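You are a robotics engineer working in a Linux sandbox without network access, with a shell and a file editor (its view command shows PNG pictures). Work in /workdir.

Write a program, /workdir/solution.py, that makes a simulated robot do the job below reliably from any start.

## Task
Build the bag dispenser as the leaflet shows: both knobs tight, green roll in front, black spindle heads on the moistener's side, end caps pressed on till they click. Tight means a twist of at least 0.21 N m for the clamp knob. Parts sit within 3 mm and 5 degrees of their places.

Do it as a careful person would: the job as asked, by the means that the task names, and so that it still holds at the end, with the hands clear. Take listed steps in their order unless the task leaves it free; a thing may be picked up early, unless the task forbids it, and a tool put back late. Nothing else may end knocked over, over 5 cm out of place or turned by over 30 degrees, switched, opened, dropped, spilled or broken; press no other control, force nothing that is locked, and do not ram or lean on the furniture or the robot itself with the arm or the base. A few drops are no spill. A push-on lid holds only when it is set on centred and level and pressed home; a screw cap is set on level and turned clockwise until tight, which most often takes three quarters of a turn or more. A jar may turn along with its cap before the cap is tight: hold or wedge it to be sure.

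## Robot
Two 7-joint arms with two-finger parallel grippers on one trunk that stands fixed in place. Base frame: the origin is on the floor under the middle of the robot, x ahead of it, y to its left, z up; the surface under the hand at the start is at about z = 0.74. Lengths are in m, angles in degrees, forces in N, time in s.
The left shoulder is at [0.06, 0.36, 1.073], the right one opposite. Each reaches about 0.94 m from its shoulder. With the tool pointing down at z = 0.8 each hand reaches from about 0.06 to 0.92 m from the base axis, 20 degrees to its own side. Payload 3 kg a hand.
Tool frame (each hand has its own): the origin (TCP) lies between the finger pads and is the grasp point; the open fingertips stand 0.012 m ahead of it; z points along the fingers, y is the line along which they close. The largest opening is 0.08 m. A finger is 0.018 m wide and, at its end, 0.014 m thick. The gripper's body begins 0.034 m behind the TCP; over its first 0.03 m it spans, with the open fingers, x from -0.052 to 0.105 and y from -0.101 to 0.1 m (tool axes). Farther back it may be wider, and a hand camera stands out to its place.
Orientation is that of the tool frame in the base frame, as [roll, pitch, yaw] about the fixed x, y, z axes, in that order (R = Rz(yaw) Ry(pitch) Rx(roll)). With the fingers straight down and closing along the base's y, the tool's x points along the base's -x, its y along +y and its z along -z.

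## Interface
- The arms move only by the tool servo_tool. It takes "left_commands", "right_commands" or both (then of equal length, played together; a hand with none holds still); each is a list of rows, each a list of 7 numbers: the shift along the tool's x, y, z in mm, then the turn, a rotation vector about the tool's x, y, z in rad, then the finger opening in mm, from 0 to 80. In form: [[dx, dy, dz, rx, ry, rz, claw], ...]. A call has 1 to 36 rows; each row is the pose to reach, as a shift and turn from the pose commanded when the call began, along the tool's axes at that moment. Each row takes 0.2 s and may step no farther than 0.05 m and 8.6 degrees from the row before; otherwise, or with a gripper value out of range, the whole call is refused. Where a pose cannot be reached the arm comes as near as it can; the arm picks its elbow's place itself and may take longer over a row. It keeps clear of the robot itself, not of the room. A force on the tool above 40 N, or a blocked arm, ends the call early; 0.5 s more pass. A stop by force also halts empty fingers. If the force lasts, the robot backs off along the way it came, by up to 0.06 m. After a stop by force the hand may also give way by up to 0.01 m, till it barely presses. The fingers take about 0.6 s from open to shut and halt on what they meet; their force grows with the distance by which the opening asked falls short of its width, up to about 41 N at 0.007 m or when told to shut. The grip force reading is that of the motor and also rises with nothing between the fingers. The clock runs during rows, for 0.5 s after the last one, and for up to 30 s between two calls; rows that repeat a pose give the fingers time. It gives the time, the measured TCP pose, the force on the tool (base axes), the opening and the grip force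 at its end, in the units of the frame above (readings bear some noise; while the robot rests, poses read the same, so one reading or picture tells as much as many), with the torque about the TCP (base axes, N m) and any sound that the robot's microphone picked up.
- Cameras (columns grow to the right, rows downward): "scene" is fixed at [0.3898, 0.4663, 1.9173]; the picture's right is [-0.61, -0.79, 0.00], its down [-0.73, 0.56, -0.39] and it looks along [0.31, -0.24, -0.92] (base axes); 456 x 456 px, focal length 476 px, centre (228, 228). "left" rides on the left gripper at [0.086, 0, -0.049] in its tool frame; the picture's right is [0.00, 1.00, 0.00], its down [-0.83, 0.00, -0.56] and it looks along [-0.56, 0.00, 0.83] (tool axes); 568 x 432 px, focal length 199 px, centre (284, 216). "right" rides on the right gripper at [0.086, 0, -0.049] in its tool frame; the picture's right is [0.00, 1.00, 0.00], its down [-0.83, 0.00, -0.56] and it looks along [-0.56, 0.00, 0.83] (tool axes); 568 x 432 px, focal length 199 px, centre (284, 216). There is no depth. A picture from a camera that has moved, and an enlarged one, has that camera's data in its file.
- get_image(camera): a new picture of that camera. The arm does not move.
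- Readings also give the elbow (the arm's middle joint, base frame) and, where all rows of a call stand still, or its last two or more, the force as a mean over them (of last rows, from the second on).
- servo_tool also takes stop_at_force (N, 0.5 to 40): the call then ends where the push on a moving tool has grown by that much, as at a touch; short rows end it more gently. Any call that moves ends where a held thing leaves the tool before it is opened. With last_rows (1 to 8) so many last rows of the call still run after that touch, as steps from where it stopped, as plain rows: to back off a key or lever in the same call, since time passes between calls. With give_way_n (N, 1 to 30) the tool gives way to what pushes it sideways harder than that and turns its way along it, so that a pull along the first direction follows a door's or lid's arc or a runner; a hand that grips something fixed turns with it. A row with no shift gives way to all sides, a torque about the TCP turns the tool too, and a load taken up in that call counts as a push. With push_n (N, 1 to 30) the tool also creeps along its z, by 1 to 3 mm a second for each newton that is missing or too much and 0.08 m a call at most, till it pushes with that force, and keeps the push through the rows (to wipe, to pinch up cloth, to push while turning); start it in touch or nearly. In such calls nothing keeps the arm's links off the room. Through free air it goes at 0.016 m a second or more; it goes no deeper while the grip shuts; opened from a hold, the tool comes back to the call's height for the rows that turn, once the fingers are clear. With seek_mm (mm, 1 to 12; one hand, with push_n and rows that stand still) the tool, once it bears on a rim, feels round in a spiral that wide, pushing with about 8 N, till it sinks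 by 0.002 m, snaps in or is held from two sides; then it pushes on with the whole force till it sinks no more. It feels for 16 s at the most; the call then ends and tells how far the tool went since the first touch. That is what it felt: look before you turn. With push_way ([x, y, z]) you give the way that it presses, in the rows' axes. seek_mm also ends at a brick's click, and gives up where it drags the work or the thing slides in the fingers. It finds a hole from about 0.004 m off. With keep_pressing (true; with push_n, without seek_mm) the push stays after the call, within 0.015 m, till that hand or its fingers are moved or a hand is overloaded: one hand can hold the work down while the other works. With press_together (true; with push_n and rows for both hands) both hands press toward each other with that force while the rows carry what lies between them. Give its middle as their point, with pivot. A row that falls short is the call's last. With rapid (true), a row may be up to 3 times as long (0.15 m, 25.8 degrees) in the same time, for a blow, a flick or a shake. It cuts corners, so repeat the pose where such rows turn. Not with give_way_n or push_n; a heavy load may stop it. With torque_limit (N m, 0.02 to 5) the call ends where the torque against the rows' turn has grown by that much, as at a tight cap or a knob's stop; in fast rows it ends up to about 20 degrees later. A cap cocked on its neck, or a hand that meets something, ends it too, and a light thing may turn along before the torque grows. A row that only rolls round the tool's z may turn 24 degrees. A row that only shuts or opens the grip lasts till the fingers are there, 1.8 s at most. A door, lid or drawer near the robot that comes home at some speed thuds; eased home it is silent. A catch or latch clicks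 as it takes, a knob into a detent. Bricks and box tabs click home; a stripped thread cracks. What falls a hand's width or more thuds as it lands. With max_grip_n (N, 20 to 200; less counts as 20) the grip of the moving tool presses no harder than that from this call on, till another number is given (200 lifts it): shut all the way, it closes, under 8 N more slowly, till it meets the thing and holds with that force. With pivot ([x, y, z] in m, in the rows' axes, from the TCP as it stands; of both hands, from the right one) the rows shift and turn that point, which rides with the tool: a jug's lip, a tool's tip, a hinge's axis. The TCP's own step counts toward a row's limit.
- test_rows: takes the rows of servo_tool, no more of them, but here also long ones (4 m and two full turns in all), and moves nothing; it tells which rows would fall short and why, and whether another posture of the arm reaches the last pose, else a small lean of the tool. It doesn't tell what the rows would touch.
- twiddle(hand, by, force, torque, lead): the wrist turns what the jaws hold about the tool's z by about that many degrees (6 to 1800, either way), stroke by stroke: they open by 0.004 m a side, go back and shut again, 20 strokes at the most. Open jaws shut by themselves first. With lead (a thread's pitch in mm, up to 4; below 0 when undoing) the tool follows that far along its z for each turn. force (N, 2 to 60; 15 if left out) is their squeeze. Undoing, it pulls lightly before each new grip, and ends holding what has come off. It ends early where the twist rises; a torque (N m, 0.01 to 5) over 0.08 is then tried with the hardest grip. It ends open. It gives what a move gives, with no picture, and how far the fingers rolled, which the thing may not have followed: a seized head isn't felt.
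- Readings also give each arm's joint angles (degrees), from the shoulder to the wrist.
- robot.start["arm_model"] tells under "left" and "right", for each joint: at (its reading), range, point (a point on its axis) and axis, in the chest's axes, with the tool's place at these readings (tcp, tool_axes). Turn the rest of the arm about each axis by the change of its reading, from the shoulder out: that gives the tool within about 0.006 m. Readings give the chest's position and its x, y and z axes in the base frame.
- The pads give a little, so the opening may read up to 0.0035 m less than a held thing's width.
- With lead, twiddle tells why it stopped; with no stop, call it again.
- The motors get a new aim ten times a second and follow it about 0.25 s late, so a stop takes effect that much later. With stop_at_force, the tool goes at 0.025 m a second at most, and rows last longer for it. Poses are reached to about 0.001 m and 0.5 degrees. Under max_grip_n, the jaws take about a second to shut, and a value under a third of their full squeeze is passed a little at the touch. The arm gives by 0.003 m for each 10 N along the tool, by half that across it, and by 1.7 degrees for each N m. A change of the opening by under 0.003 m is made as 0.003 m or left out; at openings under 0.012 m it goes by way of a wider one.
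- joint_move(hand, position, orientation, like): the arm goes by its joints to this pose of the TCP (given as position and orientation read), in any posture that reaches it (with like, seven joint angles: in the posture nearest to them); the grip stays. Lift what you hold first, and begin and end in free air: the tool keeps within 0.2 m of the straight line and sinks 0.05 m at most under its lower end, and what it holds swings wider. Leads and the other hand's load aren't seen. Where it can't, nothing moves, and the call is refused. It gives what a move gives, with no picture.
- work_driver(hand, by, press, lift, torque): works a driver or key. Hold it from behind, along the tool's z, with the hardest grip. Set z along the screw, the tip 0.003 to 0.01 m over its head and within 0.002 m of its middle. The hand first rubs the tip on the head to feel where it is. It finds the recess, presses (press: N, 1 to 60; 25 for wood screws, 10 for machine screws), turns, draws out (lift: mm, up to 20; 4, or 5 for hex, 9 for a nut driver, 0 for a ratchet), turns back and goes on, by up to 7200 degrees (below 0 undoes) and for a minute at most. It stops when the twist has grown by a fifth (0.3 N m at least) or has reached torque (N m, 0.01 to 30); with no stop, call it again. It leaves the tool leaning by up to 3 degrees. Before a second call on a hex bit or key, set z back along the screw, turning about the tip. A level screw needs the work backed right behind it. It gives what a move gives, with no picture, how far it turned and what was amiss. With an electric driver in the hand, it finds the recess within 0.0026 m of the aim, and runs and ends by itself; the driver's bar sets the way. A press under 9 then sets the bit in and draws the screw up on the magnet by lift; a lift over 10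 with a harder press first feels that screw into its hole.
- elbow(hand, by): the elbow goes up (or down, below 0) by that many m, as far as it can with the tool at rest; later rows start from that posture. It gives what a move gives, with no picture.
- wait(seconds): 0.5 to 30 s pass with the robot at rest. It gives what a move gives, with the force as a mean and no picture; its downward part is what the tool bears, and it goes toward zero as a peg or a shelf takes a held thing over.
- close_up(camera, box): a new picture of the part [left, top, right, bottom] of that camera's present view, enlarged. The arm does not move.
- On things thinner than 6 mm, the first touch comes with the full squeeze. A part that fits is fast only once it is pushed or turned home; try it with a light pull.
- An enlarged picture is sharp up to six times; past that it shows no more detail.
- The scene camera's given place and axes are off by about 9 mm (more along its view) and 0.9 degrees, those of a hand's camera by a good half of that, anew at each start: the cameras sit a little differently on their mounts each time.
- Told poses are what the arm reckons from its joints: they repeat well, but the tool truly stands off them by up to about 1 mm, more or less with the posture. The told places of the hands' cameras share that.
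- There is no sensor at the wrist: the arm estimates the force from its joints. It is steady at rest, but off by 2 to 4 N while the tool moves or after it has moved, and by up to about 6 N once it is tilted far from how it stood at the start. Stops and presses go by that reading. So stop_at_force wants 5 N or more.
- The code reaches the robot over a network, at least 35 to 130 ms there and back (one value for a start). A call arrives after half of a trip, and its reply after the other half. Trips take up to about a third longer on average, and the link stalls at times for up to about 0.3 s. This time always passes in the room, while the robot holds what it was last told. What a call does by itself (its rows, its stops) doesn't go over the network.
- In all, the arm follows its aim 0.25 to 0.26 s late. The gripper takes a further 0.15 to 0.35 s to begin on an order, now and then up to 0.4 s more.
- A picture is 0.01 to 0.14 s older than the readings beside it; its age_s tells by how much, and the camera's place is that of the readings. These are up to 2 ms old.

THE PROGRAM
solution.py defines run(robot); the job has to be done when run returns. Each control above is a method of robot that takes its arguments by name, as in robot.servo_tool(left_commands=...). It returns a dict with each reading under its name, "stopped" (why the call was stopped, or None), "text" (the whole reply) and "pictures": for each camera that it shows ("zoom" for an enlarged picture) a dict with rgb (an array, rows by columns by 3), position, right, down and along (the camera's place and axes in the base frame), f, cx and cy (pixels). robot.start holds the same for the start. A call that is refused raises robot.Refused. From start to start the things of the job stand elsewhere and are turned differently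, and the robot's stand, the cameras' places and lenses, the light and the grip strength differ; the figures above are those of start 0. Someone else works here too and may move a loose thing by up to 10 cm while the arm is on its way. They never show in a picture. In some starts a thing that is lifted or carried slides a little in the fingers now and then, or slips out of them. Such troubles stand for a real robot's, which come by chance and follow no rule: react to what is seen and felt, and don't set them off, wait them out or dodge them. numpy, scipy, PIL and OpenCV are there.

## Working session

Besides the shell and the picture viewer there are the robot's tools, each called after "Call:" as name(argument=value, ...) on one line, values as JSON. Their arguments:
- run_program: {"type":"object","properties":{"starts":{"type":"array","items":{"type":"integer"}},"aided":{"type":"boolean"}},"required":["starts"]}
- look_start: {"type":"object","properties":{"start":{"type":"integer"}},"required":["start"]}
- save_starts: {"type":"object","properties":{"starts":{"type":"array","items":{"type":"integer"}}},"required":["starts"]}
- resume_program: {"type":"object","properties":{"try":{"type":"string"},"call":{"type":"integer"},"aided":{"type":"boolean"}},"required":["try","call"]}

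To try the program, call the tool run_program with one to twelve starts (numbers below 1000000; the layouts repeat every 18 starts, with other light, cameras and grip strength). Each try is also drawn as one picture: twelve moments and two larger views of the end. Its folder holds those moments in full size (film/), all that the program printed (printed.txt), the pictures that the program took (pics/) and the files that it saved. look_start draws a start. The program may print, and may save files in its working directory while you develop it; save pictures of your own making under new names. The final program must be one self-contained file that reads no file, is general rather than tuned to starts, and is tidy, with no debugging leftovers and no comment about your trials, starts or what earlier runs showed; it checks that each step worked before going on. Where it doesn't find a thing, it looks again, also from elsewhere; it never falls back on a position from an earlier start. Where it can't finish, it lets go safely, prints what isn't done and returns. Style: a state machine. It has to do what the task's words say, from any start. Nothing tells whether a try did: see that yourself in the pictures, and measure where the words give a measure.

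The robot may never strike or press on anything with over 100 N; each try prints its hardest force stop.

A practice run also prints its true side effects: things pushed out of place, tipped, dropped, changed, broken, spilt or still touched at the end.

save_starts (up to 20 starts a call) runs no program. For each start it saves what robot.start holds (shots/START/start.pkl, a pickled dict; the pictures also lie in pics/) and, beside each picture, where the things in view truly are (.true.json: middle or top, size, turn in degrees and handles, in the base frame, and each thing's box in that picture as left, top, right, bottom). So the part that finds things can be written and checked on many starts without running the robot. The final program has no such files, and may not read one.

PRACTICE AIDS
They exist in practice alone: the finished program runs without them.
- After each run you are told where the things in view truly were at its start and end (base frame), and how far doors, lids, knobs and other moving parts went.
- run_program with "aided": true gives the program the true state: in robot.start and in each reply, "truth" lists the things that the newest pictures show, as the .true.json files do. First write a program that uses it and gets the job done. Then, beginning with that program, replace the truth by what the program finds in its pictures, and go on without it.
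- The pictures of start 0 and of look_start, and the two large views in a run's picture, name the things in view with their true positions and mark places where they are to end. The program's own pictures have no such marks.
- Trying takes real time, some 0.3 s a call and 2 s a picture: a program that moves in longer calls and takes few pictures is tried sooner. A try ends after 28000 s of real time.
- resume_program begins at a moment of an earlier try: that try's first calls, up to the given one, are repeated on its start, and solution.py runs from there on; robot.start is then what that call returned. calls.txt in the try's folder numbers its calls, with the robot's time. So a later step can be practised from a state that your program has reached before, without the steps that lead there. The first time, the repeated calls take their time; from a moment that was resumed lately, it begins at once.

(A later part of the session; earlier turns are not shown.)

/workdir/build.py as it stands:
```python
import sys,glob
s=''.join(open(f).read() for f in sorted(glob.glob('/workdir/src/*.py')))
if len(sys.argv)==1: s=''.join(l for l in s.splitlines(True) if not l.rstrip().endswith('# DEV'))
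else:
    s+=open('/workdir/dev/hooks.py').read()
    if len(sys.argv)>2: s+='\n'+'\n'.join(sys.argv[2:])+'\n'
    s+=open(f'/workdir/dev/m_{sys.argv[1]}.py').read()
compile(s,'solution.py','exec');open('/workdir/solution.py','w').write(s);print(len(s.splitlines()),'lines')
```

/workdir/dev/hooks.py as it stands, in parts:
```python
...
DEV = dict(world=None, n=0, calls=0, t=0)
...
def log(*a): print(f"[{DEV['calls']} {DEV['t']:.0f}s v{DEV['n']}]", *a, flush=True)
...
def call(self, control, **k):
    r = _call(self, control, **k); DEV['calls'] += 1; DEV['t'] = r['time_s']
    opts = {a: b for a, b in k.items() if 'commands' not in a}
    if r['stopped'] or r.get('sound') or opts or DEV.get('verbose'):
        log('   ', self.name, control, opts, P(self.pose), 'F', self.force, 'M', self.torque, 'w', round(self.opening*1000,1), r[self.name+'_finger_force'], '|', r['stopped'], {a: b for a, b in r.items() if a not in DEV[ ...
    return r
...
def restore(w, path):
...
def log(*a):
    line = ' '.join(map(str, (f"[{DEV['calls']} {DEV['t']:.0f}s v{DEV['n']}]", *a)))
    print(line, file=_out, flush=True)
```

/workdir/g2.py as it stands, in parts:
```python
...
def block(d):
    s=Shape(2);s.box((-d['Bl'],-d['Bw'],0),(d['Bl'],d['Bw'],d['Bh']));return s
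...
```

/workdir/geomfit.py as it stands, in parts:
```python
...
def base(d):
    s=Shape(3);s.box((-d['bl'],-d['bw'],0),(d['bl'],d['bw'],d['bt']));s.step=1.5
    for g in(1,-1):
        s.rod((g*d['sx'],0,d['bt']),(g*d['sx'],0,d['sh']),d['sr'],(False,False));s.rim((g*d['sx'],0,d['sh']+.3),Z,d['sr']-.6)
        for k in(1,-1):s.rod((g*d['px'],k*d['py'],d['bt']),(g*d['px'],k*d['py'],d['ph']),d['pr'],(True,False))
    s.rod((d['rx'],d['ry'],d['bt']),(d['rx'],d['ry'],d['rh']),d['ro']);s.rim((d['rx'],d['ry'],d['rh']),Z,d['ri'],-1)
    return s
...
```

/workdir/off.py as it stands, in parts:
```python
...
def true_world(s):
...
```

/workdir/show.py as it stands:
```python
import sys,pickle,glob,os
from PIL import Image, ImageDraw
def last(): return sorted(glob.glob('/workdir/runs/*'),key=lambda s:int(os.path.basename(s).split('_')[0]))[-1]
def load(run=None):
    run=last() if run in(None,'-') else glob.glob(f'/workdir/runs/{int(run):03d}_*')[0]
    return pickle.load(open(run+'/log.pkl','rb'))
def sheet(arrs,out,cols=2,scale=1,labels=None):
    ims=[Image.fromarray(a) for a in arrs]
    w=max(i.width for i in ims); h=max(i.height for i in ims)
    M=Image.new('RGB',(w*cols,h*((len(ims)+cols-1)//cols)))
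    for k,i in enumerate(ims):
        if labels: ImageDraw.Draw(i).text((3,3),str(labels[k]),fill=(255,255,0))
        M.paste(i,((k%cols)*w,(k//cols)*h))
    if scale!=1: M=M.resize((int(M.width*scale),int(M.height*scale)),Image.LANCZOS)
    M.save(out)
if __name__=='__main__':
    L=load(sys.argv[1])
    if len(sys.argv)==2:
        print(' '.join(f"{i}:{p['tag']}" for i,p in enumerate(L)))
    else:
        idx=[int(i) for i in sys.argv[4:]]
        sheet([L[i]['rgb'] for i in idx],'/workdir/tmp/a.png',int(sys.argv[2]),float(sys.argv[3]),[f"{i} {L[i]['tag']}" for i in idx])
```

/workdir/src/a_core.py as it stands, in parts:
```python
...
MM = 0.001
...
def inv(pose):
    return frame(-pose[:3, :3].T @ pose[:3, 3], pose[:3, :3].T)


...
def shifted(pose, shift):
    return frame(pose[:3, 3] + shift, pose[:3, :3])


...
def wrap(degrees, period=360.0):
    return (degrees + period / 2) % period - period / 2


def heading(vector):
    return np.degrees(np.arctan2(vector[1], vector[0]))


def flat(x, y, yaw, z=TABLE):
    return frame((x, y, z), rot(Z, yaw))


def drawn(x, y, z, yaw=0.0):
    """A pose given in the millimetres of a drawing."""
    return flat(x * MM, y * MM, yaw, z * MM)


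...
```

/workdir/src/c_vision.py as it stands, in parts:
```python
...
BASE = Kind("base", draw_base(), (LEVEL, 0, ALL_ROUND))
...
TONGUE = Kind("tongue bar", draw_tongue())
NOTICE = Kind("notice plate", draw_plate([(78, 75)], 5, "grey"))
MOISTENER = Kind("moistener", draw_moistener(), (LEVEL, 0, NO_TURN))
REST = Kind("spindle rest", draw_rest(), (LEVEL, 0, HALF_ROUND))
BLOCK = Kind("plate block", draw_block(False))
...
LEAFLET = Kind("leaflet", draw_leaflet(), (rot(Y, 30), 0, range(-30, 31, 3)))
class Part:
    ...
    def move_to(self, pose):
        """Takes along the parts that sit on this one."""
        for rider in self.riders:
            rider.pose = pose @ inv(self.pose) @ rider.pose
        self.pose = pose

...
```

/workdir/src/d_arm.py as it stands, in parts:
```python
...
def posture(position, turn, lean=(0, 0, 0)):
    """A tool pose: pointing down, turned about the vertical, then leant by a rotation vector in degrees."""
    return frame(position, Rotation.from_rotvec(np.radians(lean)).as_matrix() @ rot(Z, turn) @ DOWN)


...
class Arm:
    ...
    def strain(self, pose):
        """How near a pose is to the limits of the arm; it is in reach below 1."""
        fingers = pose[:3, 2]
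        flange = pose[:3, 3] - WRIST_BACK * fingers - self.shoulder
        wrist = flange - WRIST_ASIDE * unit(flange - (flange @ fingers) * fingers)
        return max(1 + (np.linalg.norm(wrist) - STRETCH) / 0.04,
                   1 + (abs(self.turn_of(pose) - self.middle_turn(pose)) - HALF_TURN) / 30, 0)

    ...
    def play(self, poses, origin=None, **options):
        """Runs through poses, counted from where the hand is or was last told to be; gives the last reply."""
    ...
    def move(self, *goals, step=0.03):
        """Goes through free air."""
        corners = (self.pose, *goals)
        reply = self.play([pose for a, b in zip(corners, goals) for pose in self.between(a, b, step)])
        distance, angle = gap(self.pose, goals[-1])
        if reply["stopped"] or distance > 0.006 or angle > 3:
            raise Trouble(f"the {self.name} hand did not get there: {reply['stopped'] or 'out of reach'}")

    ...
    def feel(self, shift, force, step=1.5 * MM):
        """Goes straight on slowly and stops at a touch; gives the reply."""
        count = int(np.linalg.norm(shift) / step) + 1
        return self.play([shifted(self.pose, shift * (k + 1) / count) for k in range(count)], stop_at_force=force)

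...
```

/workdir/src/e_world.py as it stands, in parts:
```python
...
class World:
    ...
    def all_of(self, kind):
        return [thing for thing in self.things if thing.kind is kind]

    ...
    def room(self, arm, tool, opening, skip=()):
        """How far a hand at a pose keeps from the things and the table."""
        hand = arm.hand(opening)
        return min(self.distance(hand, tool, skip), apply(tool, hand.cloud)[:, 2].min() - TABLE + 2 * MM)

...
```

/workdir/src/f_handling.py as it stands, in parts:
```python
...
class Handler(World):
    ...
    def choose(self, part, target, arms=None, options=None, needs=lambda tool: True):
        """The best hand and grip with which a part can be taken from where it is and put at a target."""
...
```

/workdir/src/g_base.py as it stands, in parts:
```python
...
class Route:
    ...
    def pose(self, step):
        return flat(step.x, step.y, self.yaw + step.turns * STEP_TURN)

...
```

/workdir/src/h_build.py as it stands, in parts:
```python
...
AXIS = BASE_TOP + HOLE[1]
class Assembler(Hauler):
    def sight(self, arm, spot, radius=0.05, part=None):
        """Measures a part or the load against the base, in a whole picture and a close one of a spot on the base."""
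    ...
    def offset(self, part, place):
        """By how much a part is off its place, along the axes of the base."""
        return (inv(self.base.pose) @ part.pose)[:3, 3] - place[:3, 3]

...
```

```bash
cd /workdir; cat runs/034_start25/log.txt | cut -c1-330 | tail -40; ls runs/034_start25 runs/034_start25/film pics start0/pics
```

```text
[392 902s v2]    sight base 0.73 [-0.44 -0.31 -0.04] [0.01 0.02 0.11]
[394 906s v2]     right servo_tool {'stop_at_force': 6} [743.6  25.1 797.3] [180.   -0.2 -89.7] F [-1.2 -3.9  0.5] M [-0.3   0.15  0.02] w 0.0 30.9 | None {}
[394 906s v2] back [94.42 37.17 57.37]
[394 906s v2] take end cap left [593.1 506.9 756.1] [180.    0.  173.7] [741.8 197.  800.3] [180.   -0.   90.2]
[396 909s v3]    trials [0.39 0.22 0.48 0.48 0.31 0.32 0.34 0.28 0.81 0.55 0.25 0.32] [ -15.   19.   61.   74.  113.  150.  170. -157. -114. -102.  -68.  -29.]
[396 909s v3]    measure left end cap  0.81 [1.25 0.9  0.  ] [  -0.     -0.   -108.05]
[396 909s v3] take end cap left [597.2 509.3 756.1] [180.    0.   65.6] [741.8 197.  800.3] [180.   -0.   90.2]
[398 914s v4]    trials [0.85 0.47 0.29 0.34 0.24 0.24 0.59 0.33 0.25 0.4  0.24 0.45] [-113.  -99.  -54.  -21.    3.   41.   68.   90.  126.  153. -175. -128.]
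[398 914s v4]    measure left end cap  0.85 [ 0.37 -0.23  0.  ] [0.   0.   1.28]
[403 921s v5]    trials [0.77 0.39] [-113.   67.]
[403 921s v5]    measure left end cap held 0.77 [-0.17  0.02  0.84] [0.01 0.1  0.  ]
[406 925s v7]    sight base 0.78 [1.58 0.14 0.32] [ 0.03  0.02 -0.6 ] end cap 0.86 [-0.19 -0.01  0.07] [-0.    0.15  0.03]
[412 930s v9]    sight base 0.73 [0.19 0.13 0.16] [ 0.05 -0.01  0.02] end cap 0.87 [-0.02 -0.01  0.  ] [-0.    0.02  0.01]
[416 934s v9] SNAP cap lined
[417 938s v9]     left servo_tool {'stop_at_force': 7} [742.6 198.8 800. ] [179.9   0.5  90.1] F [ 0.   1.6 -0.4] M [-0.08  0.06  0.01] w 21.7 39.8 | stopped in row 15 (left hand): the force on the tool changed by as much as was asked; the commanded pose now lies on the row's line, as far along as the tool got {}
[417 938s v9] cap [-3.88  0.05 -0.07]
[418 939s v9]     left servo_tool {} [742.8 199.3 800. ] [179.9   0.4  90.2] F [-0.4  4.  -0.4] M [-0.06  0.01 -0.13] w 21.7 40.1 | None {}
[418 939s v9] cap [-4.39  0.25 -0.07] R [ 0.4 -1.7 -1. ] [92.29 37.98 56.79]
[419 940s v9]     left servo_tool {} [742.6 199.3 800. ] [179.9   0.4  90.3] F [ 0.3  4.7 -0.6] M [-0.04  0.   -0.12] w 21.7 40.4 | None {}
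[419 940s v9] cap [-4.39  0.05 -0.07] R [-1.  -3.4 -0.4] [92.29 38.08 56.79]
[420 941s v9]     left servo_tool {} [742.8 199.3 799.9] [180.    0.4  90.3] F [-0.8  6.2 -0.3] M [-0.07  0.03 -0.12] w 21.7 40.2 | None {}
[420 941s v9] cap [-4.39  0.24 -0.17] R [-2.8 -6.8  0.2] [92.29 38.08 56.79]
[421 942s v9]     left servo_tool {} [742.8 199.2 799.9] [-180.     0.3   90.3] F [-2.2  8.5  0.4] M [-0.05  0.04 -0.13] w 21.7 40.1 | None {}
[421 942s v9] cap [-4.3   0.24 -0.18] R [ -4.6 -10.2   0.7] [92.29 38.18 56.89]
[422 944s v9]     left servo_tool {} [742.8 199.2 799.8] [180.    0.3  90.4] F [-0.7  9.6  0. ] M [-0.05  0.03 -0.12] w 21.7 40.2 | None {}
[422 944s v9] cap [-4.3   0.25 -0.28] R [ -4.5 -10.4   1. ] [92.29 38.28 56.89]
[423 945s v9]     left servo_tool {} [742.8 199.2 799.8] [180.    0.2  90.4] F [-1.5 12.   0.4] M [-0.06  0.04 -0.13] w 21.7 39.8 | None {}
[423 945s v9] cap [-4.3   0.25 -0.28] R [ -6.2 -13.7   1.4] [92.29 38.38 56.99]
[424 946s v9]     left servo_tool {} [742.8 199.1 799.9] [180.    0.2  90.4] F [-2.3 14.2  0.7] M [-0.05  0.04 -0.14] w 21.7 40.7 | None {}
[424 946s v9] cap [-4.2   0.25 -0.18] R [ -7.6 -17.1   2.1] [92.49 38.59 57.09]
[425 947s v9]     left servo_tool {} [742.8 199.1 799.9] [-180.     0.2   90.5] F [-2.3 14.3  0.7] M [-0.06  0.03 -0.15] w 21.7 39.9 | None {}
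[425 947s v9] cap [-4.21  0.25 -0.18] R [ -7.4 -17.1   2.1] [92.49 38.69 57.19]
[427 947s v11]    sight base 0.73 [-0.35 -0.26 -0.31] [ 0.05 -0.02  0.02] end cap 0.82 [ 0.03 -0.01  0.03] [-0.   -0.23 -0.  ]
[427 947s v11] cap [-3.8   0.53  0.34]
pics:

runs/034_start25:
calls.txt
film
film.png
log.txt
pics
printed.txt
s
solution.py
v

runs/034_start25/film:
00_812s.png
01_812s.png
02_856s.png
03_856s.png
04_856s.png
05_856s.png
06_902s.png
07_902s.png
08_902s.png
09_902s.png
10_947s.png
11_947s.png

start0/pics:
000_left.json
000_left.png
000_right.json
000_right.png
000_scene.json
000_scene.png
```

View /workdir/start0/pics/000_scene.png

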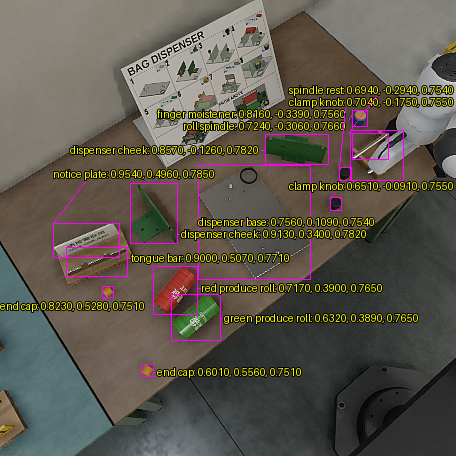

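```bash
cd /workdir; cat > dev/m_x.py <<'EOF'
def run(robot):
    w = Assembler(robot); restore(w, '/workdir/runs/034_start25/s/416.pkl')
    left, right = w.arms; y = 36
    place = drawn(-75.5, y, AXIS - 0.7); along = w.base.pose[:3, 0]
    cap = left.load
    DEV['verbose'] = 1
    r = left.feel(0.022 * along, 7); log('cap', w.offset(cap, place) / MM)
    for k in range(12):
        rows = {a.name + '_commands': a.rows([shifted(a.pose, s * 1.2 * MM * along)] * 3, a.pose) for a, s in ((left, 1), (right, -1))}
        r = left.call('servo_tool', **rows); log('cap', w.offset(cap, place) / MM, 'R', right.force, (inv(w.base.pose) @ right.pose)[:3, 3] / MM)
        if 'click' in r['text']: log(r['text']); break
    w.sight(left, (-75, y, AXIS), 0.035); log('cap', w.offset(cap, place) / MM)
EOF
python3 build.py x
```

```text
1626 lines
```

Call:
resume_program(try="034_start25", call=416)

```text
start 25: the program ran to its end; ended at 952 s after 15 calls; force stops 1, the hardest at 43 N; side effects: disp spindle1 is still touched; disp cap1 is still touched; picture: runs/035_start25/film.png
truly, at the start (base frame, m): dispenser base middle [0.731, 0.119, 0.754], turned -99.0 degrees; dispenser cheek middle [0.877, -0.107, 0.782], turned 89.0 degrees; dispenser cheek middle [0.967, 0.295, 0.782], turned -22.0 degrees; green produce roll middle [0.636, 0.418, 0.765], turned 166.0 degrees; roll spindle middle [0.653, -0.325, 0.766], turned -169.0 degrees; red produce roll middle [0.717, 0.428, 0.765], turned 179.0 degrees; roll spindle middle [0.712, -0.316, 0.766], turned -169.0 degrees; tongue bar middle [0.837, 0.518, 0.771], turned -118.0 degrees; notice plate middle [0.886, 0.491, 0.785], turned -118.0 degrees; finger moistener middle [0.819, -0.279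, 0.756], turned 111.0 degrees; clamp knob middle [0.636, -0.134, 0.755], turned -101.0 degrees; clamp knob middle [0.723, -0.137, 0.755], turned -73.0 degrees; end cap middle [0.722, 0.574, 0.751], turned 158.0 degrees; end cap middle [0.595, 0.508, 0.751], turned 159.0 degrees; spindle rest middle [0.681, -0.308, 0.754], turned -82.0 degrees; plate block middle [0.862, 0.504, 0.75], turned -118.0 degrees
truly, at the end (base frame, m): dispenser base middle [0.706, 0.119, 0.754], turned -90.0 degrees; dispenser cheek middle [0.706, 0.21, 0.79], turned 90.0 degrees; dispenser cheek middle [0.707, 0.028, 0.79], turned -90.0 degrees; roll spindle middle [0.671, 0.117, 0.795], turned -179.0 degrees; red produce roll middle [0.742, 0.123, 0.792], turned -3.0 degrees; roll spindle middle [0.743, 0.117, 0.795], turned -1.0 degrees; tongue bar middle [0.837, 0.518, 0.771], turned -118.0 degrees; notice plate middle [0.886, 0.491, 0.785], turned -118.0 degrees; finger moistener middle [0.819, -0.279, 0.756], turned 111.0 degrees; clamp knob middle [0.706, 0.234, 0.768], turned -106.0 degrees; clamp knob middle [0.706, 0.004, 0.768], turned -77.0 degrees; end cap middle [0.722, 0.574, 0.751], turned 158.0 degrees; end cap middle [0.743, 0.198, 0.795], turned -16.0 degrees; plate block middle [0.862, 0.504, 0.75], turned -118.0 degrees; spindle rest middle [0.681, -0.308, 0.754], turned -82.0 degrees; leaflet middle [1.1, -0.082, 0.873], turned -91.0 degrees
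```

```bash
cd /workdir; cat runs/035_start25/log.txt | cut -c1-400 | tail -40
```

```text
[417 938s v0]     left servo_tool {'stop_at_force': 7} [742.7 198.7 800.4] [179.9   0.5  90.1] F [-0.4  1.8 -0.2] M [-0.09  0.1   0.12] w 21.7 40.4 | stopped in row 15 (left hand): the force on the tool changed by as much as was asked; the commanded pose now lies on the row's line, as far along as the tool got {}
[417 938s v0] cap [-3.78  0.15  0.33]
[418 939s v0]     left servo_tool {} [742.7 198.9 800.4] [179.9   0.4  90.2] F [-0.5  4.4 -0.1] M [-0.03 -0.05 -0.04] w 21.7 40.2 | None {}
[418 939s v0] cap [-3.99  0.15  0.33] R [ 0.  -2.  -0.4] [92.59 38.09 56.89]
[419 940s v0]     left servo_tool {} [742.8 199.  800.3] [180.    0.4  90.3] F [-1.6  6.9  0.4] M [-0.03 -0.05 -0.03] w 21.7 40.7 | None {}
[419 940s v0] cap [-4.09  0.25  0.23] R [-2.5 -6.3  0.5] [92.49 38.29 56.99]
[420 941s v0]     left servo_tool {} [742.7 199.  800.3] [179.9   0.4  90.3] F [-0.4  7.8  0.1] M [-0.03 -0.05 -0.03] w 21.7 40.3 | None {}
[420 941s v0] cap [-4.09  0.15  0.23] R [-2.4 -6.2  0.5] [92.49 38.29 56.99]
[421 942s v0]     left servo_tool {} [742.7 199.  800.3] [180.    0.3  90.4] F [-0.8 10.1  0.3] M [-0.02 -0.05 -0.03] w 21.7 39.9 | None {}
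[421 942s v0] cap [-4.1   0.15  0.22] R [ -4.7 -10.2   1.2] [92.49 38.39 57.09]
[422 944s v0]     left servo_tool {} [742.7 199.  800.3] [180.    0.2  90.4] F [-1.7 12.6  0.8] M [-0.03 -0.04 -0.05] w 21.7 40.0 | None {}
[422 944s v0] cap [-4.1   0.15  0.22] R [ -6.3 -13.7   1.9] [92.49 38.49 57.09]
[423 945s v0]     left servo_tool {} [742.7 198.9 800.3] [180.    0.2  90.4] F [-2.6 15.1  1.1] M [-0.03 -0.04 -0.05] w 21.7 39.4 | None {}
[423 945s v0] cap [-4.    0.15  0.22] R [ -7.7 -16.9   2.6] [92.39 38.59 57.19]
[424 946s v0]     left servo_tool {} [742.7 198.9 800.3] [180.    0.1  90.5] F [-3.4 17.6  1.7] M [-0.03 -0.04 -0.07] w 21.7 39.9 | None {}
[424 946s v0] cap [-4.01  0.15  0.21] R [ -8.7 -20.    3. ] [92.39 38.79 57.29]
[425 947s v0]     left servo_tool {} [742.7 198.9 800.3] [180.    0.3  90.4] F [-1.  18.5  0.4] M [ 0.   -0.04  0.04] w 21.7 39.9 | None {}
[425 947s v0] cap [-4.    0.15  0.22] R [-11.8 -24.1   6.1] [92.39 38.89 57.39]
[426 948s v0]     left servo_tool {} [742.8 198.8 800.3] [-179.9    0.3   90.4] F [-3.6 19.3  1. ] M [ 0.   -0.02  0.01] w 21.7 40.1 | None {}
[426 948s v0] cap [-3.9   0.24  0.22] R [ -9.4 -24.6   5.5] [92.39 39.09 57.49]
[427 950s v0]     left servo_tool {} [743.  198.9 800.5] [-179.9    0.2   90.4] F [-5.8 22.4  2.1] M [-0.06 -0.03 -0.02] w 21.7 39.6 | None {}
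[427 950s v0] cap [-4.01  0.44  0.42] R [-13.5 -27.7   6.5] [92.39 39.09 57.49]
[428 951s v0]     left servo_tool {} [743.  198.9 800.5] [-179.9    0.2   90.5] F [-4.1 23.7  1.6] M [-0.06 -0.04 -0.01] w 21.7 40.3 | None {}
[428 951s v0] cap [-4.01  0.45  0.42] R [-15.4 -31.1   7.4] [92.59 39.09 57.49]
[429 952s v0]     left servo_tool {} [743.1 199.2 800.5] [-179.8    0.1   90.4] F [-3.9  1.8  2. ] M [-0.12 -0.12 -0.11] w 21.7 39.7 | stopped in row 2 (right hand): the force on the tool passed its limit at 43 N (the readings are from after the stop); the commanded pose is now the measured one {'stops so far': '1, the hardest at 43 N'}
[429 952s v0] cap [-4.31  0.53  0.41] R [-1.2 -2.2  0.6] [92.08 40.08 57.09]
[431 952s v2]    sight base 0.74 [-0.29 -0.32  0.17] [ 0.03  0.   -0.04] end cap 0.88 [-0.   -0.01  0.03] [-0.   -0.19 -0.  ]
[431 952s v2] cap [-4.07  0.77  0.43]
```

```bash
cd /workdir; tail -20 runs/035_start25/calls.txt | cut -c1-300; cat runs/035_start25/printed.txt | tail; grep -il "click" runs/*/*.txt | head; grep -ih "sound\|thud\|click" runs/*/log.txt runs/*/printed.txt | cut -c1-250 | head; python3 off.py 35 2 1 raw 0 1
```

```text
412 929.9 s close_up
413 931.5 s servo_tool
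414 932.5 s servo_tool
415 933.4 s servo_tool
416 934.3 s servo_tool
417 938.0 s servo_tool
418 939.1 s servo_tool
419 940.2 s servo_tool
420 941.4 s servo_tool
421 942.5 s servo_tool
422 943.7 s servo_tool
423 944.8 s servo_tool
424 946.0 s servo_tool
425 947.1 s servo_tool
426 948.2 s servo_tool
427 949.7 s servo_tool
428 950.9 s servo_tool
429 952.1 s servo_tool
430 952.1 s get_image
431 952.2 s close_up
```

View /workdir/tmp/a.png

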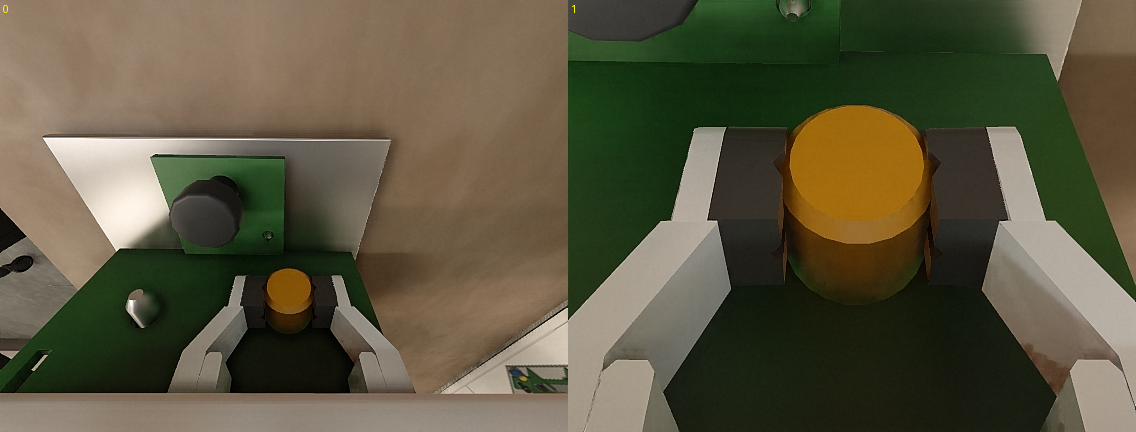

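View /workdir/runs/035_start25/film.png

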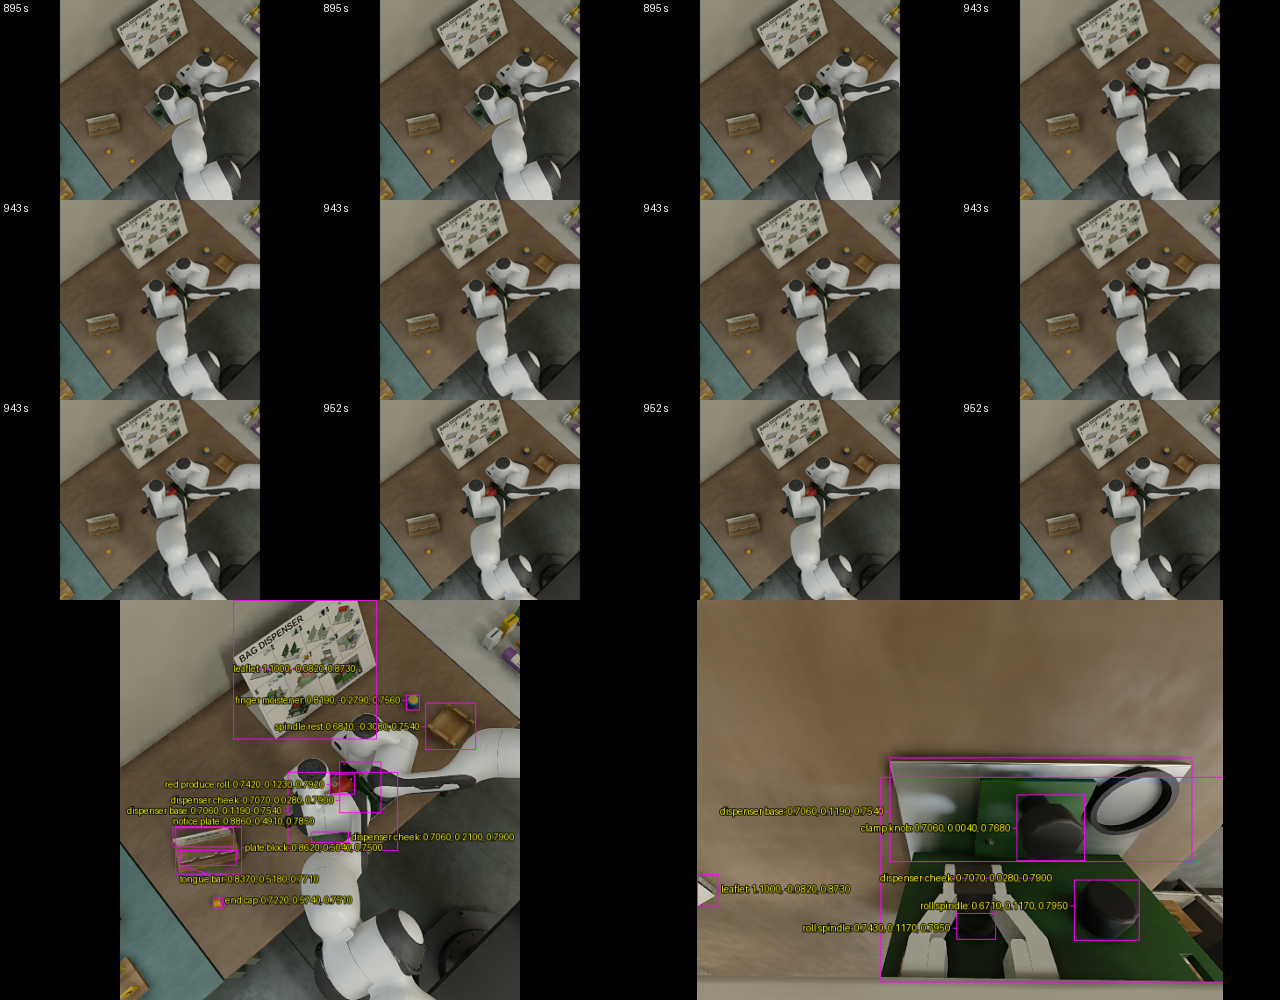

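```bash
cd /workdir; cat > dev/m_x.py <<'EOF'
def run(robot):
    w = Assembler(robot); restore(w, '/workdir/runs/034_start25/s/416.pkl')
    left, right = w.arms; y = 36
    place = drawn(-75.5, y, AXIS - 0.7); along = w.base.pose[:3, 0]
    cap = left.load
    DEV['verbose'] = 1
    r = left.feel(0.022 * along, 7); log('cap', w.offset(cap, place) / MM); log(r['text'])
    right.move(shifted(right.pose, 0.012 * along), step=0.005)
    for k in range(6):
        r = left.play([shifted(left.pose, -1.5 * MM * along)] * 3); log('cap', w.offset(cap, place) / MM)
    log(r['text'])
    w.sight(left, (-75, y, AXIS), 0.035); log('cap', w.offset(cap, place) / MM)
EOF
python3 build.py x
```

```text
1626 lines
```

Call:
resume_program(try="034_start25", call=416)

```text
start 25: the program ran to its end; ended at 946 s after 10 calls; force stops 0; side effects: disp cap1 is still touched; picture: runs/036_start25/film.png
truly, at the start (base frame, m): dispenser base middle [0.731, 0.119, 0.754], turned -99.0 degrees; dispenser cheek middle [0.877, -0.107, 0.782], turned 89.0 degrees; dispenser cheek middle [0.967, 0.295, 0.782], turned -22.0 degrees; green produce roll middle [0.636, 0.418, 0.765], turned 166.0 degrees; roll spindle middle [0.653, -0.325, 0.766], turned -169.0 degrees; red produce roll middle [0.717, 0.428, 0.765], turned 179.0 degrees; roll spindle middle [0.712, -0.316, 0.766], turned -169.0 degrees; tongue bar middle [0.837, 0.518, 0.771], turned -118.0 degrees; notice plate middle [0.886, 0.491, 0.785], turned -118.0 degrees; finger moistener middle [0.819, -0.279, 0.756], turned 111.0 degrees; clamp knob middle [0.636, -0.134, 0.755], turned -101.0 degrees; clamp knob middle [0.723, -0.137, 0.755], turned -73.0 degrees; end cap middle [0.722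, 0.574, 0.751], turned 158.0 degrees; end cap middle [0.595, 0.508, 0.751], turned 159.0 degrees; spindle rest middle [0.681, -0.308, 0.754], turned -82.0 degrees; plate block middle [0.862, 0.504, 0.75], turned -118.0 degrees
truly, at the end (base frame, m): dispenser base middle [0.706, 0.119, 0.754], turned -90.0 degrees; dispenser cheek middle [0.706, 0.21, 0.79], turned 90.0 degrees; dispenser cheek middle [0.707, 0.028, 0.79], turned -90.0 degrees; roll spindle middle [0.671, 0.117, 0.795], turned -179.0 degrees; red produce roll middle [0.742, 0.122, 0.792], turned -180.0 degrees; roll spindle middle [0.743, 0.117, 0.795], turned -180.0 degrees; tongue bar middle [0.837, 0.518, 0.771], turned -118.0 degrees; notice plate middle [0.886, 0.491, 0.785], turned -118.0 degrees; finger moistener middle [0.819, -0.279, 0.756], turned 111.0 degrees; clamp knob middle [0.706, 0.234, 0.768], turned -106.0 degrees; clamp knob middle [0.706, 0.004, 0.768], turned -77.0 degrees; end cap middle [0.722, 0.574, 0.751], turned 158.0 degrees; end cap middle [0.742, 0.206, 0.795], turned 100.0 degrees; plate block middle [0.862, 0.504, 0.75], turned -118.0 degrees; spindle rest middle [0.681, -0.308, 0.754], turned -82.0 degrees; leaflet middle [1.1, -0.082, 0.873], turned -91.0 degrees
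```

```bash
cd /workdir; cat runs/036_start25/log.txt | cut -c1-600 | tail -70
```

```text
[417 938s v0]     left servo_tool {'stop_at_force': 7} [742.7 198.5 800.5] [179.9   0.8  90. ] F [-0.1  1.7 -0.3] M [-0.13 -0.15  0.08] w 21.7 40.0 | stopped in row 15 (left hand): the force on the tool changed by as much as was asked; the commanded pose now lies on the row's line, as far along as the tool got {}
[417 938s v0] cap [-3.55  0.15  0.44]
[417 938s v0] time_s: 938.0
left_position: [0.7427, 0.1985, 0.8005]
left_orientation: [179.9, 0.8, 90.0]
left_contact_force: [-0.1, 1.7, -0.3]
left_torque: [-0.13, -0.15, 0.08]
left_gripper_width: 0.0217
left_finger_force: 40.0
left_joint angles: [-8.6, 51.2, 26.5, 88.2, -27.3, 46.9, -61.9]
left_elbow: [0.355, 0.3679, 1.2131]
right_position: [0.7436, 0.0244, 0.797]
right_orientation: [-180.0, -0.2, -89.7]
right_contact_force: [0.9, -0.1, -1.4]
right_torque: [-0.37, 0.24, 0.02]
right_gripper_width: 0.0
right_finger_force: 31.5
right_joint angles: [26.1, 66.5, 6.0, 53.5, -6.5, 60.3, -58.6]
right_elbow: [0.3461, -0.2099, 1.124]
left joints allow a turn about the tool's z of: [160.0, -100.0]
chest position: [0.0001, -0.0001, 1.0729]
chest axes: [[1.0, 0.0, 0.0], [0.0, 1.0, 0.0], [0.0, 0.0, 1.0]]
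stopped in row 15 (left hand): the force on the tool changed by as much as was asked; the commanded pose now lies on the row's line, as far along as the tool got
[418 939s v0]     right servo_tool {} [743.6  13.5 796.8] [-179.9   -0.2  -89.7] F [ 0.7  1.4 -1.9] M [-0.34  0.09  0.  ] w 0.0 30.7 | None {}
[419 940s v0]     left servo_tool {} [742.8 200.6 800.2] [179.9   0.8  90. ] F [ 0.   0.3 -0.2] M [ 0.05 -0.11  0.01] w 21.7 39.6 | None {}
[419 940s v0] cap [-5.65  0.23  0.14]
[420 942s v0]     left servo_tool {} [742.6 202.1 800.3] [179.9   0.8  90. ] F [ 0.4  0.3 -0.2] M [-0.13  0.03  0.04] w 21.7 39.9 | None {}
[420 942s v0] cap [-7.15  0.02  0.24]
[421 943s v0]     left servo_tool {} [742.6 203.5 800.3] [179.9   0.8  90. ] F [0.1 0.3 0. ] M [-0.02 -0.09 -0.09] w 21.7 39.9 | None {}
[421 943s v0] cap [-8.55  0.01  0.24]
[422 944s v0]     left servo_tool {} [742.3 204.8 800.3] [179.9   0.8  90. ] F [-0.3  0.6  0. ] M [-0.07 -0.14  0.03] w 21.7 40.0 | None {}
[422 944s v0] cap [-9.85 -0.29  0.24]
[423 945s v0]     left servo_tool {} [742.3 206.2 800.3] [179.9   0.8  90. ] F [-0.1  0.5  0.1] M [ 0.04 -0.2   0.07] w 21.7 40.0 | None {}
[423 945s v0] cap [-11.25  -0.3    0.24]
[424 946s v0]     left servo_tool {} [742.2 207.5 800.4] [179.9   0.8  90. ] F [0.  0.7 0.3] M [-0.09 -0.01  0.17] w 21.7 40.0 | None {}
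[424 946s v0] cap [-12.55  -0.41   0.34]
[424 946s v0] time_s: 946.2
left_position: [0.7422, 0.2075, 0.8004]
left_orientation: [179.9, 0.8, 90.0]
left_contact_force: [0.0, 0.7, 0.3]
left_mean force: [0.02, 0.75, 0.26]
left_torque: [-0.09, -0.01, 0.17]
left_gripper_width: 0.0217
left_finger_force: 40.0
left_joint angles: [-9.5, 50.8, 26.4, 88.9, -27.3, 46.5, -62.6]
left_elbow: [0.354, 0.372, 1.2151]
right_position: [0.7436, 0.0136, 0.7968]
right_orientation: [-180.0, -0.2, -89.7]
right_contact_force: [0.8, 1.3, -1.9]
right_mean force: [0.74, 1.3, -1.9]
right_torque: [-0.32, 0.11, 0.0]
right_gripper_width: 0.0
right_finger_force: 31.2
right_joint angles: [25.2, 64.7, 6.0, 57.0, -6.6, 58.7, -59.1]
right_elbow: [0.346, -0.215, 1.134]
left joints allow a turn about the tool's z of: [160.0, -200.0]
chest position: [0.0001, -0.0001, 1.0729]
chest axes: [[1.0, 0.0, 0.0], [0.0, 1.0, 0.0], [0.0, 0.0, 1.0]]
[426 946s v2]    sight base 0.72 [-0.15 -0.32  0.04] [ 0.05 -0.02 -0.06] end cap 0.88 [-0.    0.    0.02] [ 0.   -0.11  0.01]
[426 946s v2] cap [-12.43  -0.18   0.49]
```

```bash
cd /workdir; cat > dev/m_x.py <<'EOF'
def run(robot):
    w = Assembler(robot); restore(w, '/workdir/runs/034_start25/s/416.pkl')
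    left, right = w.arms; y = 36
    place = drawn(-75.5, y, AXIS - 0.7); along = w.base.pose[:3, 0]
    cap = left.load
    DEV['verbose'] = 1
    r = left.feel(0.022 * along, 7); log('cap', w.offset(cap, place) / MM)
    for want in (8, 14, 20, 24, 27, 30, 32, 34, 36, 38, 38, 38):
        rows = {a.name + '_commands': a.rows([shifted(a.pose, 0.3 * MM * (a.force + s * want * along))] * 3, a.pose) for a, s in ((left, 1), (right, -1))}
        r = left.call('servo_tool', **rows); log('cap', want, w.offset(cap, place) / MM, 'R', right.force, right.torque, (inv(w.base.pose) @ right.pose)[:3, 3] / MM)
        if 'click' in r['text']: log(r['text']); break
        if r['stopped']: break
    w.sight(left, (-75, y, AXIS), 0.035); log('cap', w.offset(cap, place) / MM)
EOF
python3 build.py x
```

```text
1627 lines
```

Call:
resume_program(try="034_start25", call=416)

```text
start 25: the program ran to its end; ended at 953 s after 15 calls; force stops 0; side effects: disp cap1 is still touched; disp spindle1 is still touched; picture: runs/037_start25/film.png
truly, at the start (base frame, m): dispenser base middle [0.731, 0.119, 0.754], turned -99.0 degrees; dispenser cheek middle [0.877, -0.107, 0.782], turned 89.0 degrees; dispenser cheek middle [0.967, 0.295, 0.782], turned -22.0 degrees; green produce roll middle [0.636, 0.418, 0.765], turned 166.0 degrees; roll spindle middle [0.653, -0.325, 0.766], turned -169.0 degrees; red produce roll middle [0.717, 0.428, 0.765], turned 179.0 degrees; roll spindle middle [0.712, -0.316, 0.766], turned -169.0 degrees; tongue bar middle [0.837, 0.518, 0.771], turned -118.0 degrees; notice plate middle [0.886, 0.491, 0.785], turned -118.0 degrees; finger moistener middle [0.819, -0.279, 0.756], turned 111.0 degrees; clamp knob middle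 [0.636, -0.134, 0.755], turned -101.0 degrees; clamp knob middle [0.723, -0.137, 0.755], turned -73.0 degrees; end cap middle [0.722, 0.574, 0.751], turned 158.0 degrees; end cap middle [0.595, 0.508, 0.751], turned 159.0 degrees; spindle rest middle [0.681, -0.308, 0.754], turned -82.0 degrees; plate block middle [0.862, 0.504, 0.75], turned -118.0 degrees
truly, at the end (base frame, m): dispenser base middle [0.706, 0.119, 0.754], turned -90.0 degrees; dispenser cheek middle [0.706, 0.21, 0.79], turned 90.0 degrees; dispenser cheek middle [0.707, 0.028, 0.79], turned -90.0 degrees; green produce roll middle [0.67, 0.123, 0.792], turned -160.0 degrees; roll spindle middle [0.671, 0.117, 0.795], turned -179.0 degrees; red produce roll middle [0.742, 0.123, 0.792], turned 0.0 degrees; roll spindle middle [0.743, 0.117, 0.795], turned 0.0 degrees; tongue bar middle [0.837, 0.518, 0.771], turned -118.0 degrees; notice plate middle [0.886, 0.491, 0.785], turned -118.0 degrees; finger moistener middle [0.819, -0.279, 0.756], turned 111.0 degrees; clamp knob middle [0.706, 0.234, 0.768], turned -106.0 degrees; clamp knob middle [0.706, 0.004, 0.768], turned -77.0 degrees; end cap middle [0.722, 0.574, 0.751], turned 158.0 degrees; end cap middle [0.742, 0.196, 0.795], turned -92.0 degrees; plate block middle [0.862, 0.504, 0.75], turned -118.0 degrees; spindle rest middle [0.681, -0.308, 0.754], turned -82.0 degrees
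```

```bash
cd /workdir; cat runs/037_start25/log.txt | cut -c1-300 | tail -70
```

```text
[417 938s v0]     left servo_tool {'stop_at_force': 7} [742.7 198.5 800.5] [179.9   0.8  90. ] F [-0.1  1.7 -0.3] M [-0.13 -0.15  0.08] w 21.7 40.0 | stopped in row 15 (left hand): the force on the tool changed by as much as was asked; the commanded pose now lies on the row's line, as far along as t
[417 938s v0] cap [-3.55  0.15  0.44]
[418 939s v0]     left servo_tool {} [742.8 199.  800.2] [179.9   0.6  90.1] F [-0.6  4.5 -0.5] M [-0.07 -0.14 -0.04] w 21.7 39.6 | None {}
[418 939s v0] cap 8 [-4.07  0.25  0.13] R [-2.6 -3.8 -0.5] [-0.34  0.06  0.13] [92.29 38.58 56.99]
[419 940s v0]     left servo_tool {} [742.8 198.9 800.2] [179.9   0.5  90.2] F [-0.5  9.4 -0.1] M [-0.05 -0.14 -0.05] w 21.7 40.1 | None {}
[419 940s v0] cap 14 [-3.98  0.25  0.13] R [ -4.3 -11.1   2. ] [-0.28  0.06  0.2 ] [92.29 38.58 56.99]
[420 942s v0]     left servo_tool {} [742.8 198.9 800.1] [180.    0.4  90.3] F [-2.5 14.3  1. ] M [-0.04 -0.14 -0.06] w 21.7 40.2 | None {}
[420 942s v0] cap 20 [-3.99  0.25  0.03] R [ -4.2 -17.7   1.1] [-0.25  0.07  0.26] [92.29 38.68 56.99]
[421 943s v0]     left servo_tool {} [742.7 198.8 800.1] [179.9   0.3  90.5] F [-0.4 18.9  1. ] M [-0.03 -0.13 -0.07] w 21.7 40.3 | None {}
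[421 943s v0] cap 24 [-3.9   0.16  0.02] R [ -0.8 -18.9   0.7] [-0.29  0.07  0.25] [92.29 38.48 56.89]
[422 944s v0]     left servo_tool {} [742.7 198.8 800.1] [180.    0.1  90.5] F [-2.7 24.4  1.6] M [ 0.03 -0.1  -0.08] w 21.7 40.1 | None {}
[422 944s v0] cap 27 [-3.91  0.15  0.01] R [ -3.6 -25.5   2. ] [-0.23  0.09  0.3 ] [92.29 38.58 56.89]
[423 945s v0]     left servo_tool {} [742.4 198.7 800. ] [179.9   0.   90.7] F [ 0.8 25.7 -0.2] M [-0.07 -0.07 -0.07] w 21.7 39.7 | None {}
[423 945s v0] cap 30 [-3.82 -0.13 -0.09] R [ -1.  -25.7   0.3] [-0.25  0.08  0.3 ] [92.29 38.48 56.89]
[424 947s v0]     left servo_tool {} [742.5 198.2 800.5] [180.    0.1  90.5] F [-2.4 29.   1.6] M [-0.22  0.08 -0.08] w 21.7 40.0 | None {'heard': 'snap'}
[424 947s v0] cap 32 [-3.31 -0.04  0.42] R [ -3.7 -32.3   1.6] [-0.2   0.1   0.37] [92.29 38.58 56.99]
[425 948s v0]     left servo_tool {} [742.3 198.2 800.5] [179.9   0.1  90.4] F [ 1.  30.3  0.6] M [-0.23  0.02 -0.1 ] w 21.7 39.7 | None {}
[425 948s v0] cap 34 [-3.31 -0.24  0.42] R [  1.  -29.5  -0.5] [-0.27  0.12  0.22] [92.4  37.89 57.09]
[426 949s v0]     left servo_tool {} [742.5 198.2 800.5] [180.    0.   90.6] F [-0.7 34.7  1. ] M [-0.2   0.12 -0.2 ] w 21.7 39.5 | None {}
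[426 949s v0] cap 36 [-3.32 -0.04  0.41] R [ -3.1 -35.3   1.9] [-0.18  0.1   0.32] [92.39 38.69 57.29]
[427 950s v0]     left servo_tool {} [742.5 198.2 800.5] [179.9   0.   90.6] F [-0.5 35.9  1.3] M [-0.2   0.12 -0.21] w 21.7 40.2 | None {}
[427 950s v0] cap 38 [-3.32 -0.03  0.41] R [ -0.2 -35.5  -0.4] [-0.2   0.1   0.31] [92.39 38.69 57.29]
[428 952s v0]     left servo_tool {} [742.2 198.1 800.5] [180.   -0.1  90.7] F [ 1.9 37.1 -0.9] M [-0.16  0.16 -0.05] w 21.7 39.8 | None {}
[428 952s v0] cap 38 [-3.23 -0.33  0.41] R [ -1.9 -38.9   0.6] [-0.17  0.09  0.35] [92.49 38.69 57.29]
[429 953s v0]     left servo_tool {} [742.5 198.2 800.5] [180.   -0.2  90.6] F [ 1.  38.4 -0.3] M [-0.14  0.15 -0.1 ] w 21.7 39.8 | None {}
[429 953s v0] cap 38 [-3.34 -0.04  0.4 ] R [  0.7 -36.3  -0.5] [-0.19  0.1   0.29] [92.39 38.39 57.29]
[431 953s v2]    sight base 0.73 [-0.62 -0.29  0.02] [ 0.04  0.   -0.06] end cap 0.87 [-0.05  0.02  0.02] [ 0.01 -0.36 -0.03]
[431 953s v2] cap [-2.82  0.18  0.56]
```

```bash
cd /workdir
cat t7.py; cat > t9.py <<'EOF'
from off import *
for s in range(18):
    w=true_world(s); block=w.all_of(BLOCK)[0]
    w.things=[t for t in w.things if t.kind in (BASE,BLOCK,NOTICE,TONGUE,LEAFLET,REST,MOISTENER)]
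    w.base.pose=flat(0.68,0.08,-90)
    notice,tongue=block.riders; home=block.pose
    out=[]
    for lean in (0,15,25,35,45):
        tool=block.pose@posture(np.array([0,-8,38])*MM,-90,(lean,0,0))
        out.append(f"{lean}:{w.left.strain(tool):.1f}/{w.room(w.left,tool,0.08)*1000:.0f}")
    need=[]
    for p,y in((notice,72),(tongue,-72)):
        for d in range(0,200,10):
            block.move_to(home@drawn(0,-d,0))
            if w.choose(p,w.base.pose@drawn(0,y,63)):break
        need.append(d)
    block.move_to(home)
    print(s,np.round(home[:2,3],3),round(heading(home[:3,0])),'off',round(wrap(heading(home[:3,1])-heading(home[:3,3]-w.left.shoulder))),out,need)
EOF
python3 t9.py
```

```text
from off import *
import time
for s in range(18):
    w=true_world(s)
    w.base.move_to(flat(.68,.06,-90))
    w.things=[t for t in w.things if t is w.base or t.kind is CHEEK or not t.overlaps(w.base)]
    out=[]
    for c,side in zip(w.all_of(CHEEK),(1,-1)): w.mount(c,drawn(side * WALL, 0, BASE_TOP, 90 - 90 * side))
    def tryit(kind,place,**k):
        t0=time.time()
        for part in w.loose(kind):
            p=w.choose(part,w.base.pose@place,**k)
            if p: break
        else:
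            if not w.loose(kind): out.append(kind.name+' -'); return
            out.append(kind.name+' NONE'); w.mount(part,place); return
        out.append(f"{kind.name[:5]} {p.arm.name[0]} {np.linalg.norm(lean_of(p.pick)):.0f}/{np.linalg.norm(lean_of(p.place)):.0f} {time.time()-t0:.1f}s"); w.mount(part,place)
    for side in (1,-1): tryit(KNOB,drawn(side*STUD,0,20),arms=[w.hand_for(side)],needs=w.outward(side))
    for k in w.all_of(KNOB): k.pose=shifted(k.pose,-.007*Z)
    for kind,y in ((RED_ROLL,36),(GREEN_ROLL,-36)):
        tryit(kind,drawn(0,y,57),arms=[w.left],needs=w.outward(-1,10,.01))
        tryit(SPINDLE,drawn(65,y,56,180),arms=[w.right],needs=w.outward(1,10))
    for c in w.all_of(CAP):
        if c.pose[1,0]>0: c.pose=c.pose@drawn(0,0,0,180)
    for y in (36,-36): tryit(CAP,drawn(-75.5,y,56),arms=[w.left],needs=w.outward(-1))
    tryit(NOTICE,drawn(0,72,63)); tryit(TONGUE,drawn(0,-72,63)); tryit(MOISTENER,drawn(116,-61.5,8))
    print(s,' | '.join(out),flush=True)
0 [0.93 0.5 ] -102 off -21 ['0:2.9/6', '15:1.8/4', '25:1.3/3', '35:1.1/3', '45:1.1/1'] [90, 190]
1 [0.85 0.45] -97 off -14 ['0:0.9/6', '15:0.8/4', '25:0.8/3', '35:0.8/3', '45:0.8/1'] [20, 190]
2 [0.9  0.57] -117 off -41 ['0:2.6/6', '15:1.8/4', '25:1.7/3', '35:1.7/3', '45:1.7/1'] [60, 190]
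3 [0.83 0.44] -90 off -6 ['0:0.6/6', '15:0.6/4', '25:0.6/3', '35:0.6/3', '45:0.6/1'] [10, 190]
4 [0.86 0.49] -126 off -46 ['0:1.8/6', '15:1.8/4', '25:1.8/3', '35:1.8/3', '45:1.8/1'] [0, 190]
5 [0.85 0.38] -83 off 6 ['0:0.8/6', '15:0.2/4', '25:0.2/3', '35:0.2/3', '45:0.2/1'] [30, 190]
6 [0.85 0.4 ] -115 off -28 ['0:1.3/6', '15:1.3/4', '25:1.3/3', '35:1.3/3', '45:1.3/1'] [0, 190]
7 [0.86 0.51] -118 off -38 ['0:1.7/6', '15:1.7/4', '25:1.7/3', '35:1.7/3', '45:1.7/1'] [0, 190]
8 [0.92 0.46] -76 off 7 ['0:2.7/6', '15:1.5/4', '25:1.0/3', '35:0.6/3', '45:0.4/1'] [100, 190]
9 [0.91 0.54] -117 off -39 ['0:2.7/6', '15:1.8/4', '25:1.7/3', '35:1.7/3', '45:1.7/1'] [60, 190]
10 [0.84 0.46] -90 off -7 ['0:0.6/6', '15:0.6/4', '25:0.6/3', '35:0.6/3', '45:0.6/1'] [10, 190]
11 [0.87 0.47] -111 off -28 ['0:1.3/6', '15:1.3/4', '25:1.3/3', '35:1.3/3', '45:1.3/1'] [10, 190]
12 [0.92 0.5 ] -106 off -25 ['0:2.6/6', '15:1.6/4', '25:1.2/3', '35:1.2/3', '45:1.2/1'] [80, 190]
13 [0.86 0.53] -68 off 10 ['0:1.5/6', '15:0.3/4', '25:0.0/3', '35:0.0/3', '45:0.0/1'] [50, 190]
14 [0.82 0.49] -91 off -10 ['0:0.7/6', '15:0.7/4', '25:0.7/3', '35:0.7/3', '45:0.7/1'] [0, 190]
15 [0.83 0.38] -103 off -15 ['0:0.9/6', '15:0.9/4', '25:0.9/3', '35:0.9/3', '45:0.9/1'] [0, 190]
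16 [0.88 0.5 ] -55 off 25 ['0:1.8/6', '15:0.8/4', '25:0.3/3', '35:0.0/3', '45:0.0/1'] [30, 190]
17 [0.92 0.44] -106 off -22 ['0:2.5/6', '15:1.5/4', '25:1.1/3', '35:1.1/3', '45:1.1/1'] [80, 190]
```

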